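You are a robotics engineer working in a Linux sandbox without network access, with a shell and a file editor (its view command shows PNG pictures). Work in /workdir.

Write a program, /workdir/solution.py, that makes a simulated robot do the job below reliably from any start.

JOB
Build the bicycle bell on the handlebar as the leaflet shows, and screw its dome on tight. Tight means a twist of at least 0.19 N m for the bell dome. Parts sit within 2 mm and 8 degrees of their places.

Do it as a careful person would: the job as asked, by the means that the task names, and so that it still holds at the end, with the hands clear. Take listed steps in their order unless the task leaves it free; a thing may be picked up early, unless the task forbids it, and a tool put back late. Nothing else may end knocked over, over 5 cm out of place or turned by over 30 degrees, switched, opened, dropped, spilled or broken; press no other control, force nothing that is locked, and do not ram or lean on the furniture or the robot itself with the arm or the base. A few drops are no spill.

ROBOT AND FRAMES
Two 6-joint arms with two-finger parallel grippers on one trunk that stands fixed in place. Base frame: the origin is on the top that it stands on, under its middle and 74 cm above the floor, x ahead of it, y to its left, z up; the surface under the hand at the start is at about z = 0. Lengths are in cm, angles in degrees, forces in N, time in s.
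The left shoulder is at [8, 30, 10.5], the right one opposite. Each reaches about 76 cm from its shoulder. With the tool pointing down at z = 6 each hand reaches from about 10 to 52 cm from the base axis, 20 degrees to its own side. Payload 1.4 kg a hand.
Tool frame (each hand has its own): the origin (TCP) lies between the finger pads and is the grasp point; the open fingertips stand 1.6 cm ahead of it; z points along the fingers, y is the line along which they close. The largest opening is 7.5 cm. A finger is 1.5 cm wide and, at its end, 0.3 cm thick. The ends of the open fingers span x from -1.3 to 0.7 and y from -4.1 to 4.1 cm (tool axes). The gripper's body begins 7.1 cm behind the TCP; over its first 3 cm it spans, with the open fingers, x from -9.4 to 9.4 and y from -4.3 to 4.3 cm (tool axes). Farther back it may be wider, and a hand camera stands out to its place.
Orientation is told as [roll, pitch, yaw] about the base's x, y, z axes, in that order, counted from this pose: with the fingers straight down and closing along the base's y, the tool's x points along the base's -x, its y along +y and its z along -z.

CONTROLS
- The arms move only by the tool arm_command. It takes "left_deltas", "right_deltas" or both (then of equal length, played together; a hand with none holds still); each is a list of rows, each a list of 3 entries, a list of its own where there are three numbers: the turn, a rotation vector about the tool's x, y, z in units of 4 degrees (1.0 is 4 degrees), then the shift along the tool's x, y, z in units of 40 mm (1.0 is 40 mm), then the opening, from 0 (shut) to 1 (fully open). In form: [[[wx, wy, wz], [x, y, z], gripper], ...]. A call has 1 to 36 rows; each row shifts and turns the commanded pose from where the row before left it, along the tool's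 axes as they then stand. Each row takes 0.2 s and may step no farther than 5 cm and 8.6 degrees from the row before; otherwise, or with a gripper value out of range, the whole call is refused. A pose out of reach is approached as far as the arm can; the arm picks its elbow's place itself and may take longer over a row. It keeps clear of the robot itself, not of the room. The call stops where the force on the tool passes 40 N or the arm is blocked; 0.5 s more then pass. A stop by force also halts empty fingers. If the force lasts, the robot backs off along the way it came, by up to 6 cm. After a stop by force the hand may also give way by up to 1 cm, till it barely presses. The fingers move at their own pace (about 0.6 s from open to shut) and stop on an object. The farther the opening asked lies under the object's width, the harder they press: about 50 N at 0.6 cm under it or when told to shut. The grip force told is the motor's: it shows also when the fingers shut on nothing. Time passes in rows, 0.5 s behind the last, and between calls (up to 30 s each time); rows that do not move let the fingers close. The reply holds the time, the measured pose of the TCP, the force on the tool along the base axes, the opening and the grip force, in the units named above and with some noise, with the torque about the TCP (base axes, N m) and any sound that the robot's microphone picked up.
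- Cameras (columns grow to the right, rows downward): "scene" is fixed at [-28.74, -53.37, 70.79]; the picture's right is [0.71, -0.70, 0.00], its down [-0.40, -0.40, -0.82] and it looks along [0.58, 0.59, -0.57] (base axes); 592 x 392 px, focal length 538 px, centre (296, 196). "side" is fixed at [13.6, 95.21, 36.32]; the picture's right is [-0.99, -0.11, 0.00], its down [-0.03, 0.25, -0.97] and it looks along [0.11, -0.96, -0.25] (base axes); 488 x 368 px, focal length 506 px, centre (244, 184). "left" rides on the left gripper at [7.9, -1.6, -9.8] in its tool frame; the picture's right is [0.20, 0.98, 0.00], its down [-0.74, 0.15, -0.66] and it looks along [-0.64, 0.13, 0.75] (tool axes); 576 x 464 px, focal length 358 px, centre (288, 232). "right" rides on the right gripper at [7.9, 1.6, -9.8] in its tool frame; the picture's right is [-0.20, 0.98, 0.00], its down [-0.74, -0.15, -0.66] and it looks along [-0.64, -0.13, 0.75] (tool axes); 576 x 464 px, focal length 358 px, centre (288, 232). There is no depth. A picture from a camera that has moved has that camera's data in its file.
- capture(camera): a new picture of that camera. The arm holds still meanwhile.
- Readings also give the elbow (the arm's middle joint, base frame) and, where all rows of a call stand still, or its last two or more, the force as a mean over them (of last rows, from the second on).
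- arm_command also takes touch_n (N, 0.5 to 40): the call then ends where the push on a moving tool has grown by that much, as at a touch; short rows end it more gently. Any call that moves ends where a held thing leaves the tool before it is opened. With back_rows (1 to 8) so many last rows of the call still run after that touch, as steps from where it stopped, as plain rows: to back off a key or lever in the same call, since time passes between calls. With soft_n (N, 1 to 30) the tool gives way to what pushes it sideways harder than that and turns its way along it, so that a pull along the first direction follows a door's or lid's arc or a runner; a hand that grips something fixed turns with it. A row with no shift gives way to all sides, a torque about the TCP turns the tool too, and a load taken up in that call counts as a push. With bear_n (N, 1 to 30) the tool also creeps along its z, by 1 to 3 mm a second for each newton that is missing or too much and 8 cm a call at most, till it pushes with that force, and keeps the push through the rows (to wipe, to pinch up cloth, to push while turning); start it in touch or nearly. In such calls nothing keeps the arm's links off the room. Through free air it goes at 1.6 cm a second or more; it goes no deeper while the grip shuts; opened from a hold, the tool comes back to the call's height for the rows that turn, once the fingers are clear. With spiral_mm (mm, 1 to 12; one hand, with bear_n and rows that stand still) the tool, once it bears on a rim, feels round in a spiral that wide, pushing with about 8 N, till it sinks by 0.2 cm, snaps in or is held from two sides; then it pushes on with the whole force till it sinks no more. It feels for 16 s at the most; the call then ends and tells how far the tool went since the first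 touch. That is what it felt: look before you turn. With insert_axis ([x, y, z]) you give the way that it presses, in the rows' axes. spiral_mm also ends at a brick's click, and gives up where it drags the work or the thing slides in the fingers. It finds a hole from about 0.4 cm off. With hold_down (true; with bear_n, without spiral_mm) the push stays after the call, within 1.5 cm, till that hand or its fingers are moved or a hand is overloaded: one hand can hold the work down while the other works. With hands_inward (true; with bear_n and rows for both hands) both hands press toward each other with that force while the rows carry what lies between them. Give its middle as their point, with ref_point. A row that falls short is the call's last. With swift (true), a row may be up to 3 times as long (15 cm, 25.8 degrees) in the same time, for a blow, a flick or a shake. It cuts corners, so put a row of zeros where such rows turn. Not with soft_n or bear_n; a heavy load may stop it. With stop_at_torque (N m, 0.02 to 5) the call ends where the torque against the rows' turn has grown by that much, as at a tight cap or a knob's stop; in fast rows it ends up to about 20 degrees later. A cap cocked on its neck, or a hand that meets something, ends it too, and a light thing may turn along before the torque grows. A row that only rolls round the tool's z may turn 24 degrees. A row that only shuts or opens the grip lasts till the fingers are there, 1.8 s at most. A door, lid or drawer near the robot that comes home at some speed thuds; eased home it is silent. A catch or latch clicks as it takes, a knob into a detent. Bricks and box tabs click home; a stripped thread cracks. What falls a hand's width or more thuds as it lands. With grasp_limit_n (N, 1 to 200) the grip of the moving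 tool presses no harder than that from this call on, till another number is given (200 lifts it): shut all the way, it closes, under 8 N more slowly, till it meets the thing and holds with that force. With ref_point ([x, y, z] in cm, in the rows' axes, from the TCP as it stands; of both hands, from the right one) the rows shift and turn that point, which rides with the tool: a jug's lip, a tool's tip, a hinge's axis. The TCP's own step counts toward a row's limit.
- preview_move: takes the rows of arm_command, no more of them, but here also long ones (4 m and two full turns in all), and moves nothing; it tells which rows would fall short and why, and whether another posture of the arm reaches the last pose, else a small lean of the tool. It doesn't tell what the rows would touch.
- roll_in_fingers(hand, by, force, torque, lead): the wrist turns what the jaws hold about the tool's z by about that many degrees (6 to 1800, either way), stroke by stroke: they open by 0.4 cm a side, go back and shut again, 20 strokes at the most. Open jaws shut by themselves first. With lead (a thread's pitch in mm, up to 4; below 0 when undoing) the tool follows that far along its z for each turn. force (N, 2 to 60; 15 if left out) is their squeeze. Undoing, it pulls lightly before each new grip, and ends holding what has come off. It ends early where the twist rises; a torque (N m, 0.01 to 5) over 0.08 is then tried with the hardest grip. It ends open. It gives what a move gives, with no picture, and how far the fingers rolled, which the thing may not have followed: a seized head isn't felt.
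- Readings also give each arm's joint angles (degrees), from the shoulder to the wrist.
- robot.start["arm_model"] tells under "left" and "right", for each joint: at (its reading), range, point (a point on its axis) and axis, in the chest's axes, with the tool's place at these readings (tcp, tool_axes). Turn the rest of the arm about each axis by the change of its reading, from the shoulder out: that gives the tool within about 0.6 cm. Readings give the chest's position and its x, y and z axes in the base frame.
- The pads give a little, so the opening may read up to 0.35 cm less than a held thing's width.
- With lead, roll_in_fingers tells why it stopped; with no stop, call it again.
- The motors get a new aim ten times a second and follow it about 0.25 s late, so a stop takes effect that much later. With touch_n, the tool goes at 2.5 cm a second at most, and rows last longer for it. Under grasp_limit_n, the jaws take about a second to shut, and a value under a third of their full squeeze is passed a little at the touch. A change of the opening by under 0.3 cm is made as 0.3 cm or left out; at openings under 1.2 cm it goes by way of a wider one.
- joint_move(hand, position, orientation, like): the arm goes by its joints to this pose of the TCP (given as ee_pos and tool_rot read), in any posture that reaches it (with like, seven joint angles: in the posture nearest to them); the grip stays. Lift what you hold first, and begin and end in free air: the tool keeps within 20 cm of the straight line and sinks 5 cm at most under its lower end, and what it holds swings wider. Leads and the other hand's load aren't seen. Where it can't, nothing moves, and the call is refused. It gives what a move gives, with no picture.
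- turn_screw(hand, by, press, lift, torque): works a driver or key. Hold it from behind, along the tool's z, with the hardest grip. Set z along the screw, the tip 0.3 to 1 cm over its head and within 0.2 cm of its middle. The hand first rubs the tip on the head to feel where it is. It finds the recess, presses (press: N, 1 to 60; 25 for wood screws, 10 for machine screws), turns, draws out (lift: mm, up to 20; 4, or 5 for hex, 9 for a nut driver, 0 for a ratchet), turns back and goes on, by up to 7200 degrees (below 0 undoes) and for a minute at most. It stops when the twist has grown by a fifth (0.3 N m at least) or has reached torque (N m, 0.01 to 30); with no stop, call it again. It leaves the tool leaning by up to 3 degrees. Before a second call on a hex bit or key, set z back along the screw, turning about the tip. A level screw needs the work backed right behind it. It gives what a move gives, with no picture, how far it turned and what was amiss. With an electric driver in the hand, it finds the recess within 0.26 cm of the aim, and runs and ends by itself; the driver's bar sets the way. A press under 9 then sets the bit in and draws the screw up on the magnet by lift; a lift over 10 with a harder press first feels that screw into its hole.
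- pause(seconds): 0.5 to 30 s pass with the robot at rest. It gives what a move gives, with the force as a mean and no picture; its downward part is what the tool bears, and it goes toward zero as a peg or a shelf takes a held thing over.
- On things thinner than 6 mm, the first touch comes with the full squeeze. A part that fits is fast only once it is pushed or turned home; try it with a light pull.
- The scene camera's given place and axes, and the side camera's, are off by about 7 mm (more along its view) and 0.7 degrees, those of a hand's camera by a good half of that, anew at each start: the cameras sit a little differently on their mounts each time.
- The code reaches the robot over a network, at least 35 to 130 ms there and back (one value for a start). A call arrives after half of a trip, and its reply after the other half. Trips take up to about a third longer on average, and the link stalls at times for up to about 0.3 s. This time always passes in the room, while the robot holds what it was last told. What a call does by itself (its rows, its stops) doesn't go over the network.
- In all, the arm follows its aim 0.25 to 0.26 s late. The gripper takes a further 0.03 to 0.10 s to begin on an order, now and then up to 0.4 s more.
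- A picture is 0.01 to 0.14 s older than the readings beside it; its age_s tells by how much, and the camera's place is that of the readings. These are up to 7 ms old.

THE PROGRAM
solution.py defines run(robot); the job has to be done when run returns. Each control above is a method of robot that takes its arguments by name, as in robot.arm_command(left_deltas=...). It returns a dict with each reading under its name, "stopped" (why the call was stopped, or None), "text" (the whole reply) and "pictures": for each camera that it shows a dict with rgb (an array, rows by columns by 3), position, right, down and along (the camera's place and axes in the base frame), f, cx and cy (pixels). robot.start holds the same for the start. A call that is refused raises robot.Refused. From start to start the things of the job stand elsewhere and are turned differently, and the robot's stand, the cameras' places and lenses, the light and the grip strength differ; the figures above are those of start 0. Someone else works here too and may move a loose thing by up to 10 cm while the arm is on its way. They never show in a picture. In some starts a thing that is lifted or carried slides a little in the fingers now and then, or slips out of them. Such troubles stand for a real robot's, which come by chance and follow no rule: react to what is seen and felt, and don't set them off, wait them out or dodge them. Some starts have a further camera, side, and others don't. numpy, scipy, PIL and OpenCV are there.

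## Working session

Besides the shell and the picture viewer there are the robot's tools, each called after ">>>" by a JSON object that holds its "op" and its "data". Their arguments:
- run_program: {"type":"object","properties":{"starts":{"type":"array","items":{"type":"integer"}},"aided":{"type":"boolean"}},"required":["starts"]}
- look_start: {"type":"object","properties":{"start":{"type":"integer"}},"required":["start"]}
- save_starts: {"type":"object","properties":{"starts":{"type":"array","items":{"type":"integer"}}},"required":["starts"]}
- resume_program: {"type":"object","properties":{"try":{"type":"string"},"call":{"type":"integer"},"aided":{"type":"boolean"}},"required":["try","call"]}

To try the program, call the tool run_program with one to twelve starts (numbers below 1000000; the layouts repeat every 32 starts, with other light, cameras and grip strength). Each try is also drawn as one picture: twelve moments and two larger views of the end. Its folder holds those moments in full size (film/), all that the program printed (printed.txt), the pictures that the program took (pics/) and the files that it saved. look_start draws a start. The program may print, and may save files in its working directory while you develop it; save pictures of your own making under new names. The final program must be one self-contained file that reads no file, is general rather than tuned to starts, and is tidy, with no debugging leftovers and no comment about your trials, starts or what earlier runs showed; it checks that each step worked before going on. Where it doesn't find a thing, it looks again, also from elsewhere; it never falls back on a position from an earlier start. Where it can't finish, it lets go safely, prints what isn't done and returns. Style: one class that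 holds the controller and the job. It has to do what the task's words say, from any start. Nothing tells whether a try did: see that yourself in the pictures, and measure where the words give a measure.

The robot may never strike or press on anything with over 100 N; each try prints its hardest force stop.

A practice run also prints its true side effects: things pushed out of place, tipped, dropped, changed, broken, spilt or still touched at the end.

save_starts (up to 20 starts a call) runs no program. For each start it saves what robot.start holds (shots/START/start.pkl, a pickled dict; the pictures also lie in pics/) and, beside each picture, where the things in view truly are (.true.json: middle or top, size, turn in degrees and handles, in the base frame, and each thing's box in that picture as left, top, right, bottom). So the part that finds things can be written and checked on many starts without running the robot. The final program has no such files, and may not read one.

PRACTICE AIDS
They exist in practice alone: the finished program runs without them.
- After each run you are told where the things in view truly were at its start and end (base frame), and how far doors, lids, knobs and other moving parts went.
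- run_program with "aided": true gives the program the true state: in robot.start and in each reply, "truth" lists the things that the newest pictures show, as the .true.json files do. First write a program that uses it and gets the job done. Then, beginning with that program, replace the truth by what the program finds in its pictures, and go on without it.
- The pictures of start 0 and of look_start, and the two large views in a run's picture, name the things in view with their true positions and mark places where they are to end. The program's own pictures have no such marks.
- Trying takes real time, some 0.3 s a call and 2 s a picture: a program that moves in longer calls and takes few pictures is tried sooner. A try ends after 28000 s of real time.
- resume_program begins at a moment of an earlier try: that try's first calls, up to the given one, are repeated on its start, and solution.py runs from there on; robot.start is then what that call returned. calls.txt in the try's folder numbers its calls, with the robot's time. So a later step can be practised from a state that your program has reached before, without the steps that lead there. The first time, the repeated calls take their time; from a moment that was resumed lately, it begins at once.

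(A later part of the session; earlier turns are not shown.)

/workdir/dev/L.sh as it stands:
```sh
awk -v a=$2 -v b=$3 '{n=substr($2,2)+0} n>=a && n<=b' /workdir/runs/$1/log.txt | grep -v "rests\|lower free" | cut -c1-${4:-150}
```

>>> {"op": "run_program", "data": {"starts": [77,80,83,84,110,113,118,123], "aided": true}}

```text
start 77: the program ran to its end; ended at 750 s after 536 calls; force stops 0; side effects: none; picture: runs/034_start77/film.png
truly, at the start (base frame, cm): thumb lever middle [42.3, 39.3, 0.7], turned -11.0 degrees; gear middle [54.1, 25.3, 2.0], turned -160.0 degrees; bridge middle [45.0, 28.1, 2.2], turned -160.0 degrees; striker middle [46.4, 9.9, 0.7], turned 94.0 degrees; bell dome middle [7.2, 6.7, 1.3], turned -21.0 degrees; bell parts board middle [49.3, 26.7, 1.1], turned -160.0 degrees; bell leaflet middle [69.2, 7.3, 13.3], turned -139.0 degrees
truly, at the end (base frame, cm): thumb lever middle [29.4, 15.4, 0.7], turned -19.0 degrees; gear middle [32.4, 10.5, 7.6], turned 4.0 degrees; bridge middle [42.0, 12.4, 0.2], turned 111.0 degrees; striker middle [31.4, 9.6, 8.4], turned -137.0 degrees; bell dome middle [31.5, 9.5, 9.1], turned 71.0 degrees; bell parts board middle [49.2, 26.8, 1.1], turned -160.0 degrees
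 444.5 #353 TROUBLE the left hand is caught on something
 730.0 #526 TROUBLE the lever is not on its pin
 744.1 #534 TROUBLE the lever is not on its pin
After the dome, the lever may not point the right way.

start 80: the program ran to its end; ended at 709 s after 465 calls; force stops 0; side effects: none; picture: runs/034_start80/film.png
truly, at the start (base frame, cm): thumb lever middle [22.1, 0.7, 1.3], turned -109.0 degrees; striker middle [35.2, 17.2, 0.7], turned 144.0 degrees; bell dome middle [25.5, -21.4, 1.3], turned 97.0 degrees; bell leaflet middle [53.3, 10.2, 13.3], turned -93.0 degrees; bell parts board middle [20.0, 10.9, 1.1], turned -110.0 degrees; blue plug middle [20.2, 65.0, 0.8], turned 0.0 degrees
truly, at the end (base frame, cm): thumb lever middle [28.1, -16.8, 7.9], turned -88.0 degrees; striker middle [30.4, -16.0, 8.4], turned 90.0 degrees; bell dome middle [30.5, -16.0, 9.1], turned 23.0 degrees; bell parts board middle [20.0, 10.9, 1.1], turned -110.0 degrees; blue plug middle [20.2, 65.0, 0.8], turned 0.0 degrees; white plug middle [11.2, 65.1, 0.6], turned 0.0 degrees; bell leaflet middle [53.3, 10.2, 13.3], turned -93.0 degrees
 440.5 #316 TROUBLE there is no way to take hold of the dome

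start 83: the program ran to its end; ended at 606 s after 336 calls; force stops 0; side effects: none; picture: runs/034_start83/film.png
truly, at the start (base frame, cm): thumb lever middle [24.1, 9.4, 0.7], turned 164.0 degrees; gear middle [51.9, 28.7, 2.0], turned -137.0 degrees; bridge middle [42.5, 27.8, 2.2], turned -137.0 degrees; striker middle [51.4, 38.9, 0.7], turned -47.0 degrees; bell dome middle [9.4, 12.5, 1.3], turned -99.0 degrees; bell parts board middle [47.0, 28.2, 1.1], turned -137.0 degrees; bell leaflet middle [70.1, 6.3, 13.3], turned -141.0 degrees
truly, at the end (base frame, cm): thumb lever middle [29.3, 10.7, 7.9], turned -133.0 degrees; gear middle [31.7, 8.1, 7.6], turned -93.0 degrees; bridge middle [31.2, 10.6, 8.0], turned 178.0 degrees; striker middle [14.2, -1.1, 0.6], turned 99.0 degrees; bell dome middle [9.4, 12.5, 1.3], turned -99.0 degrees; bell parts board middle [46.7, 28.0, 1.1], turned -136.0 degrees
 211.7 #146 TROUBLE the gear is not on its pin
 230.2 #157 TROUBLE the fingers missed the gear
 314.1 #228 TROUBLE the fingers missed the striker
   [278 arm_command] STOP stopped in row 23 (right hand): the held thing left the tool; the commanded pose is now the measured one []
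 415.3 #278 TROUBLE the striker has slipped out of the fingers
 423.6 #283 TROUBLE there is no way to take hold of the striker
 435.6 #286 TROUBLE there is no way to take hold of the striker
 449.0 #290 TROUBLE there is no way to take hold of the striker
 461.9 #293 TROUBLE there is no way to take hold of the striker
 475.2 #296 TROUBLE there is no way to take hold of the striker
 505.5 #306 TROUBLE there is no way to take hold of the striker
 519.5 #310 TROUBLE there is no way to take hold of the striker
 543.8 #315 TROUBLE there is no way to take hold of the striker
 580.6 #328 TROUBLE the striker is not between the fingers
 594.1 #334 TROUBLE there is no way to take hold of the striker
Stopped: the striker could not be put on. Not done: striker, dome.

start 84: the program ran to its end; ended at 746 s after 508 calls; force stops 0; side effects: none; picture: runs/034_start84/film.png
truly, at the start (base frame, cm): thumb lever middle [36.3, 1.2, 0.7], turned 76.0 degrees; gear middle [27.9, 19.7, 2.0], turned -117.0 degrees; bridge middle [19.3, 15.6, 2.2], turned -117.0 degrees; striker middle [25.6, -0.1, 0.6], turned -121.0 degrees; bell dome middle [37.9, -35.1, 1.3], turned -120.0 degrees; bell leaflet middle [54.0, 25.8, 13.3], turned -96.0 degrees; bell parts board middle [23.4, 17.5, 1.1], turned -117.0 degrees
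truly, at the end (base frame, cm): striker middle [30.4, -6.0, 8.4], turned -89.0 degrees; bell dome middle [30.5, -6.0, 9.1], turned 154.0 degrees; bell parts board middle [23.4, 17.5, 1.1], turned -117.0 degrees; bell leaflet middle [54.0, 25.8, 13.3], turned -96.0 degrees; white plug middle [11.2, 75.1, 0.6], turned 0.0 degrees
 310.8 #233 TROUBLE the other hand missed the striker

start 110: the program ran to its end; ended at 923 s after 679 calls; force stops 0; side effects: none; picture: runs/034_start110/film.png
truly, at the start (base frame, cm): thumb lever middle [40.5, 7.8, 0.7], turned -150.0 degrees; gear middle [31.8, 22.4, 2.0], turned -120.0 degrees; bridge middle [23.1, 18.7, 2.2], turned -120.0 degrees; striker middle [25.7, 0.4, 0.7], turned 23.0 degrees; bell dome middle [22.3, -14.5, 1.3], turned -40.0 degrees; bell parts board middle [27.3, 20.4, 1.1], turned -120.0 degrees; bell leaflet middle [61.8, 8.5, 13.3], turned -88.0 degrees
truly, at the end (base frame, cm): thumb lever middle [28.1, -6.7, 7.9], turned -91.0 degrees; gear middle [30.5, -4.7, 7.6], turned -38.0 degrees; bridge middle [29.5, -5.5, 8.3], turned 42.0 degrees; striker middle [30.5, -6.0, 8.4], turned 77.0 degrees; bell dome middle [40.8, -5.3, 1.3], turned 39.0 degrees; bell parts board middle [27.3, 20.4, 1.1], turned -120.0 degrees; blue plug middle [20.2, 75.0, 0.8], turned 0.0 degrees
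 106.7 #58 TROUBLE test drop
 239.1 #137 TROUBLE test drop
 263.0 #154 TROUBLE the fingers missed the gear
 276.5 #159 TROUBLE the gear is no longer where it was
 300.4 #167 TROUBLE the gear is no longer where it was
 451.1 #281 TROUBLE test drop
   [371 arm_command] STOP stopped in row 4 (left hand): the held thing left the tool; the commanded pose is now the measured one []
 576.3 #371 TROUBLE the striker has slipped out of the fingers
 631.4 #403 TROUBLE test drop
 767.9 #512 TROUBLE test drop
 779.0 #526 TROUBLE the fingers missed the dome
 790.8 #539 TROUBLE the fingers missed the dome
 803.1 #553 TROUBLE the fingers missed the dome
 817.8 #570 TROUBLE the fingers missed the dome
 828.5 #582 TROUBLE the fingers missed the dome
 843.8 #599 TROUBLE the fingers missed the dome
 859.0 #616 TROUBLE the fingers missed the dome
 872.7 #631 TROUBLE the fingers missed the dome
 885.7 #645 TROUBLE the fingers missed the dome
 899.2 #660 TROUBLE the fingers missed the dome
 913.4 #676 TROUBLE the fingers missed the dome
Stopped: the dome could not be put on. Not done: dome.

start 113: the program ran to its end; ended at 727 s after 515 calls; force stops 0; side effects: none; picture: runs/034_start113/film.png
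truly, at the start (base frame, cm): thumb lever middle [18.1, -1.0, 0.7], turned 127.0 degrees; gear middle [32.6, 21.1, 2.0], turned -96.0 degrees; bridge middle [25.9, 14.3, 2.2], turned -96.0 degrees; striker middle [24.6, -15.6, 0.7], turned 50.0 degrees; bell dome middle [43.6, -27.0, 1.3], turned -28.0 degrees; bell parts board middle [29.1, 17.4, 1.1], turned -96.0 degrees; bell leaflet middle [59.4, 2.9, 13.3], turned -83.0 degrees
truly, at the end (base frame, cm): thumb lever middle [28.1, -11.8, 7.9], turned -90.0 degrees; gear middle [30.5, -9.7, 7.6], turned 50.0 degrees; bridge middle [29.5, -10.5, 8.3], turned -137.0 degrees; striker middle [30.5, -11.0, 8.4], turned -137.0 degrees; bell dome middle [30.5, -11.0, 9.1], turned 43.0 degrees; bell parts board middle [29.1, 17.4, 1.1], turned -96.0 degrees
   [48 arm_command] STOP stopped in row 5 (right hand): the held thing left the tool; the commanded pose is now the measured one []
  91.6 #48 TROUBLE the lever has slipped out of the fingers
 204.6 #143 TROUBLE test drop
 279.0 #203 TROUBLE test drop
 401.7 #303 TROUBLE test drop
 453.1 #346 TROUBLE the dome is no longer where it was
 493.8 #378 TROUBLE test drop
 516.0 #402 TROUBLE the dome is not on its thread

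start 118: the program ran to its end; ended at 862 s after 434 calls; force stops 0; side effects: none; picture: runs/034_start118/film.png
truly, at the start (base frame, cm): thumb lever middle [20.6, 8.4, 0.7], turned 173.0 degrees; gear middle [34.3, 22.5, 2.0], turned -82.0 degrees; bridge middle [29.6, 14.3, 2.2], turned -82.0 degrees; striker middle [42.9, 10.5, 0.7], turned -40.0 degrees; bell dome middle [27.8, -26.3, 1.3], turned -31.0 degrees; bell parts board middle [31.9, 18.1, 1.1], turned -82.0 degrees; bell leaflet middle [59.2, 12.5, 13.3], turned -96.0 degrees
truly, at the end (base frame, cm): gear middle [30.5, -4.7, 7.6], turned 66.0 degrees; striker middle [42.9, 10.5, 0.7], turned -40.0 degrees; bell dome middle [27.8, -26.3, 1.3], turned -31.0 degrees; bell parts board middle [32.0, 18.2, 1.1], turned -82.0 degrees; bell leaflet middle [59.2, 12.5, 13.3], turned -96.0 degrees; blue plug middle [20.2, 75.0, 0.8], turned 0.0 degrees
 109.9 #54 TROUBLE test drop
 334.6 #183 TROUBLE test drop
 426.3 #264 TROUBLE test drop
 468.5 #276 TROUBLE the bridge is no longer where it was
 494.0 #284 TROUBLE the bridge is no longer where it was
 549.4 #305 TROUBLE a finger has come down on something by the bridge
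 590.5 #327 TROUBLE a finger has come down on something by the bridge
 623.7 #342 TROUBLE a finger has come down on something by the bridge
 656.0 #358 TROUBLE a finger has come down on something by the bridge
Stopped: the bridge is nowhere to be seen. Not done: bridge, striker, dome.

start 123: the program ran to its end; ended at 319 s after 89 calls; force stops 0; side effects: none; picture: runs/034_start123/film.png
truly, at the start (base frame, cm): thumb lever middle [17.1, -10.4, 0.7], turned 62.0 degrees; gear middle [18.9, 16.0, 2.0], turned -74.0 degrees; bridge middle [15.4, 7.2, 2.2], turned -74.0 degrees; striker middle [24.8, -12.8, 0.7], turned 109.0 degrees; bell dome middle [40.1, -24.8, 1.3], turned 9.0 degrees; bell leaflet middle [56.6, 11.6, 13.3], turned -84.0 degrees; bell parts board middle [17.1, 11.4, 1.1], turned -74.0 degrees
truly, at the end (base frame, cm): thumb lever middle [27.2, -14.6, 0.8], turned 42.0 degrees; gear middle [18.9, 16.0, 2.0], turned -74.0 degrees; bridge middle [15.4, 7.2, 2.2], turned -74.0 degrees; striker middle [24.8, -12.8, 0.7], turned 109.0 degrees; bell dome middle [40.1, -24.8, 1.3], turned 9.0 degrees; bell parts board middle [17.1, 11.4, 1.1], turned -74.0 degrees; bell leaflet middle [56.6, 11.6, 13.3], turned -84.0 degrees
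 103.1 #49 TROUBLE test drop
 120.7 #53 TROUBLE there is no way to take hold of the lever
 139.1 #56 TROUBLE there is no way to take hold of the lever
 154.5 #59 TROUBLE there is no way to take hold of the lever
 184.7 #63 TROUBLE the right hand has run into something
 211.8 #68 TROUBLE the right hand has run into something
 222.0 #72 TROUBLE there is no way to take hold of the lever
 239.3 #75 TROUBLE there is no way to take hold of the lever
 254.7 #78 TROUBLE there is no way to take hold of the lever
 269.3 #81 TROUBLE there is no way to take hold of the lever
 285.8 #84 TROUBLE there is no way to take hold of the lever
 301.2 #87 TROUBLE there is no way to take hold of the lever
Stopped: the lever could not be put on. Not done: lever, gear, bridge, striker, dome.
```

```bash
cd /workdir/dev; sh L.sh 034_start77 28 375 135 | grep -v "anchor\|hold \|line up\| off \|true\|lower b"; sh L.sh 034_start77 335 356 150
```

```text
  55.9 #28 spotted bridge 0.76 1.0 [ 1.68 -1.08 19.52 46.25 28.84  0.18]
  55.9 #28 spotted striker 0.64 1.0 [-1.06 -2.08 94.85 45.72 10.13  0.09]
  55.9 #28 spotted dome 0.53 0.53 [ 1.35  5.18 -6.15  6.48  6.5  -0.13]
  73.6 #32 spotted lever 0.59 1.0 [  1.55   1.95 -59.4   42.18  41.89  -0.15]
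  85.0 #36 spotted gear 0.73 1.0 [-0.58  0.31  0.03 58.37 30.66  0.03]
  85.0 #36 plan lever left stop 1 total 0.73 efforts 0.28 0.45 pick [ 0.    0.    0.59 42.23 41.5   1.98] put [   0.      0.   -121.6  
  85.0 #36 tight route [-3.01 -3.01 -3.01 -3.01 -3.08 -2.01 -3.01 -3.01 -3.01 -3.01 -3.08 -2.01] -0.01
  96.1 #39 hover lever [ 0.05  0.05  1.16  4.81  0.92  0.09 -0.   -0.22] 1.0 [ 0.05  0.1   0.88 -0.78 -0.76 -0.02]
  96.1 #39 spotted lever 0.73 1.0 [  0.71  -0.16 -58.86  41.27  40.09   0.04]
  96.1 #39 plan lever left stop 1 total 0.72 efforts 0.27 0.45 pick [ 0.   -0.    1.13 41.35 40.09  1.97] put [   0.      0.   -121.6  
  99.6 #41 hover lever [ 0.74  0.74  0.52 -0.75  0.13 -0.    0.    0.01] 1.0 [ 0.14 -0.08 -0.44  0.04 -0.24  0.  ]
 109.4 #50 touch [ 0.    0.   -0.38] -0.17 drift [0.   0.   0.   0.   0.   0.01]
 110.8 #52 close lever [0.59 0.64] 0.83 [ 0.06  0.14  0.48 -0.32  0.16 -0.  ]
 117.0 #59 grip 0.7 56.7
 137.5 #79 home? [-0.63 -0.34 -0.12 -0.1   0.04 -1.38]
 157.8 #105 home? [-0.98 -0.75 -0.05  0.   -0.01 -0.07]
 161.0 #108 inspect lever 0.67 0.92 [-2.27 -3.06 -1.67  0.01  0.01  0.11]
 161.0 #108 plan gear left stop 1 total 1.09 efforts 0.51 0.57 pick [ -8.38   4.83 119.8   58.31  30.93   1.88] put [-3.18  7.57 45.51 
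 173.3 #111 hover gear [ 0.    0.    0.03  0.22  0.01 -0.01 -0.    0.  ] 1.0 [ 0.    0.   -0.    0.07  0.07  0.  ]
 173.3 #111 spotted gear 0.54 1.0 [ 0.54  3.53  1.44 53.16 25.32  1.03]
 173.3 #111 plan gear left stop 1 total 0.71 efforts 0.23 0.48 pick [  0.     0.   106.44  52.51  25.3    1.9 ] put [ 0.    0.   15.59 
 177.1 #113 hover gear [ 0.44  0.64  1.57  1.66 -1.02  0.31 -0.72  1.28] 0.94 [ 1.62  1.76 -0.25  0.76  0.28  1.3 ]
 177.1 #113 plan gear left stop 1 total 0.73 efforts 0.22 0.51 pick [   4.15    2.45 -118.75   53.22   25.4     3.2 ] put [-2.11  3.62 
 188.1 #116 hover gear [ 0.72  0.73  0.14 -1.08 -0.3   0.03  0.08  0.17] 1.0 [-0.13 -0.01  0.11  0.03 -0.38  0.06]
 195.3 #122 touch [ 0.    0.   -1.63] -1.25 drift [0. 0. 0. 0. 0. 0.]
 196.7 #124 close gear [0.71 0.71] 1.0 [ 0.08 -0.07 -0.07 -0.06  0.23  0.  ]
 199.5 #127 grip 1.71 39.8
 223.6 #150 home? [ 0.61  0.48 -0.17  0.01  0.   -0.87]
 241.1 #173 home? [ 0.89  0.19 -0.2  -0.01  0.   -0.34]
 244.4 #176 inspect gear 0.74 0.52 [ 0.27  1.44 -2.18  0.01 -0.01  0.  ]
 244.4 #176 plan bridge left stop 1 total 1.1 efforts 0.5 0.6 pick [  0.     0.   -70.48  46.47  28.84   1.69] put [ -0.    -0.   -91.6
 250.9 #178 hover bridge [ 0.19  0.28 -5.25  0.57 -1.1  -0.24  0.38  0.88] 1.0 [-5.4   0.6   0.6  -0.87 -0.66  0.91]
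 250.9 #178 spotted bridge 0.7 1.0 [-4.07 -1.51 21.16 44.51 27.95  1.12]
 250.9 #178 plan bridge left stop 1 total 1.03 efforts 0.44 0.6 pick [ -0.    -0.   -68.83  44.72  27.31   1.71] put [ -0.    -0.   -91
 253.2 #180 hover bridge [ 0.45  0.76 -4.44 -5.62  0.47 -0.25  0.84  1.69] 1.0 [-4.78 -5.48  1.2  -0.39  0.71  1.75]
 253.2 #180 plan bridge left stop 1 total 0.74 efforts 0.14 0.6 pick [ -0.9   -7.66 -67.53  44.17  28.16   3.46] put [ -0.    -0.   -91
 255.7 #182 hover bridge [ 0.83  0.85  2.9   1.23  0.14 -0.01  0.03  0.02] 1.0 [ 0.47  0.12  0.81  0.09  0.13 -0.  ]
 262.6 #188 touch [ 0.    0.   -1.66] -1.15 drift [0. 0. 0. 0. 0. 0.]
 264.0 #190 close bridge [0.81 0.82] 1.0 [ 0.12  0.04 -0.07 -0.05 -0.19  0.  ]
 271.5 #198 grip 3.39 56.7
 293.2 #222 home? [-0.4   0.83  0.42 -0.02  0.02  0.1 ]
 296.8 #225 inspect bridge 0.88 0.68 [-1.02  0.55  1.07  0.01  0.01 -0.03]
 296.8 #226 inspect lever 0.71 0.63 [ 0.09 -4.05 -0.65 -0.01  0.01  0.1 ]
 296.8 #226 plan striker left stop 1 total 0.42 efforts 0.19 0.23 pick [ 0.34 -8.    4.86 45.71 10.09  2.48] put [ -3.1   -7.6  -44.34 
 304.8 #228 hover striker [ 0.76  0.76 -0.3   0.2  -0.19 -0.03 -0.01  0.03] 1.0 [ 0.04  0.2  -0.47 -0.01 -0.18  0.09]
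 316.6 #237 touch [ 0.    0.   -0.82] 0.1 drift [ 0.    0.    0.    0.    0.   -0.09]
 318.3 #239 close striker [0.63 0.65] 1.0 [ 0.05  0.58  0.09 -0.01  0.1   0.  ]
 324.1 #245 grip 4.13 55.9
 359.5 #286 home? [ 0.01  0.69 -0.76 -0.06  0.03  0.04]
 363.1 #289 inspect striker 0.64 0.92 [ 0.18 -1.97 -0.52 -0.01  0.01  0.04]
 363.1 #289 plan dome left stop 4 total 3.48 efforts 1.16 1.01 pick [-1.52 24.39 24.11  7.45  6.88  1.92] put [  18.3    14.04 -103.8  
 373.8 #291 hover dome [ 0.54  0.57 -0.06 -1.46  0.99  0.03  0.01 -0.03] 1.0 [-1.39 -3.79 -0.58 -0.53 -0.07 -0.25]
 373.8 #291 plan dome left stop 2 total 5.6 efforts 2.39 1.9 pick [-13.93  27.79  52.     6.73   7.21   1.6 ] put [-11.78  28.43  43.95
 379.1 #293 hover dome [ 0.46  0.4  -1.04 -2.01 -0.24  0.07 -0.04 -0.26] 1.0 [-0.41 -1.22 -0.21  0.22 -0.06 -0.01]
 385.5 #299 touch [0.   0.   0.01] -0.29 drift [0.   0.   0.   0.   0.   0.01]
 386.7 #301 close dome [0.52 0.6 ] 1.0 [ 0.13 -0.34 -2.33 -0.02  0.03 -0.06]
 395.1 #311 grip 5.63 46.2
 409.4 #325 plan dome left stop 1 total 0.31 efforts 0.09 0.22 pick [ -0.     0.   -15.1   14.65   6.39   1.99] put [ 0.    0.   75.59 
 409.4 #325 tight route [-0.65 -0.82 -0.62 -0.65 -0.63 -0.61 -0.57 -0.57 -0.57 -0.57 -0.57 -0.57] -0.4
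 415.2 #327 hover dome [ 0.56  0.57  0.17 -0.29 -0.1   0.01  0.   -0.02] 1.0 [ 0.97 -1.22 -0.17  0.29 -0.08 -0.07]
 420.1 #331 touch [ 0.   0.  -0.4] -0.7 drift [0.   0.   0.   0.   0.   0.07]
 421.5 #333 close dome [0.24 0.26] 1.0 [-0.19 -0.28 -0.73 -0.24  0.07 -0.  ]
 427.5 #340 grip 5.67 47.7
 444.5 #353 TROUBLE the left hand is caught on something
 463.4 #365 plan dome left stop 1 total 0.31 efforts 0.09 0.22 pick [  -0.     -0.   -104.97   14.51    6.42    2.01] put [ 0.    0.   
 466.1 #367 hover dome [ 0.44  0.42 -0.47  0.21  1.39 -0.01 -0.03 -0.04] 1.0 [-1.41  0.66 -3.93 -0.15 -0.8  -0.09]
 474.9 #374 touch [ 3.   4.  -0.4] -0.17 drift [0.   0.   0.   0.   0.   0.09]
 427.5 #340 grip 5.67 47.7
 427.5 #340 off [ 0.   -0.11  0.   -0.07 -0.   -0.02]
 438.5 #347 anchor bell 0.34 0.45 [-0.4   0.04 -0.39 -0.2  -0.   -0.18]
 438.5 #347 hold dome [0.21 0.29] [ 1.22  4.73 -0.61  0.57 -0.17  0.  ] TRUE dz -0.57 free 0.09 tilt 1
 438.5 #347 line up 3.3 [ 2.96  4.17 -1.   -0.87  0.16 -0.27]
 441.7 #351 anchor bell 0.36 0.49 [ 0.69 -1.14 -0.53  0.16  0.18 -0.29]
 441.7 #351 hold dome [0.36 0.38] [ 0.02  0.11 -0.   -0.    0.01 -0.  ] TRUE dz -0.88 free -0.02 tilt 4
 441.7 #351 line up 3.3 [ 1.3  -0.8  -0.44  0.05  0.16 -0.2 ]
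 444.5 #353 TROUBLE the left hand is caught on something
```

View /workdir/runs/034_start77/show1.png

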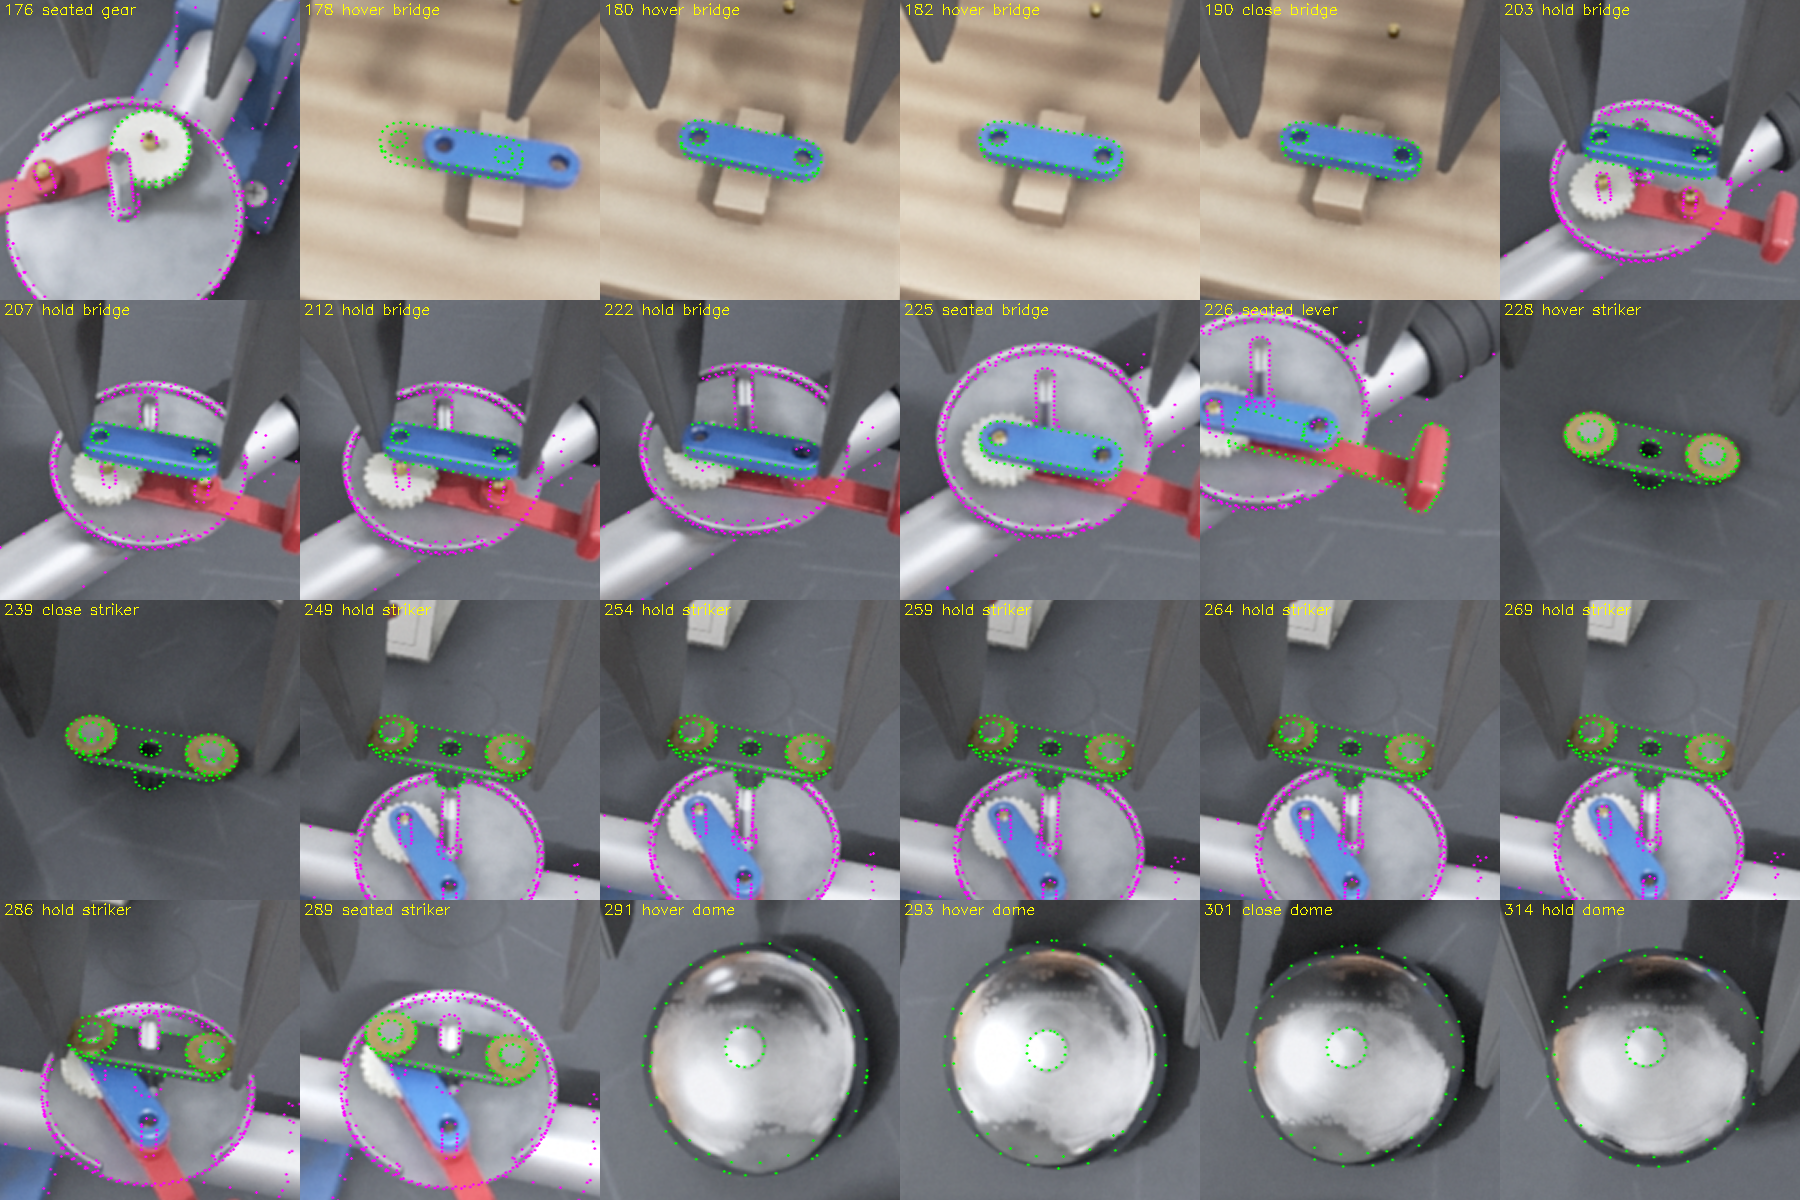

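```bash
cd /workdir; wc -l dev/p*.py; ls runs | tail -20
```

```text
  139 dev/p1_geometry.py
  122 dev/p2_shapes.py
  232 dev/p3_vision.py
  176 dev/p4_arm.py
 1045 dev/p5_job.py
 1714 total
031_start0
032_start32
032_start41
032_start55
033_start106
033_start71
033_start73
033_start77
033_start80
033_start83
033_start84
033_start93
034_start110
034_start113
034_start118
034_start123
034_start77
034_start80
034_start83
034_start84
```

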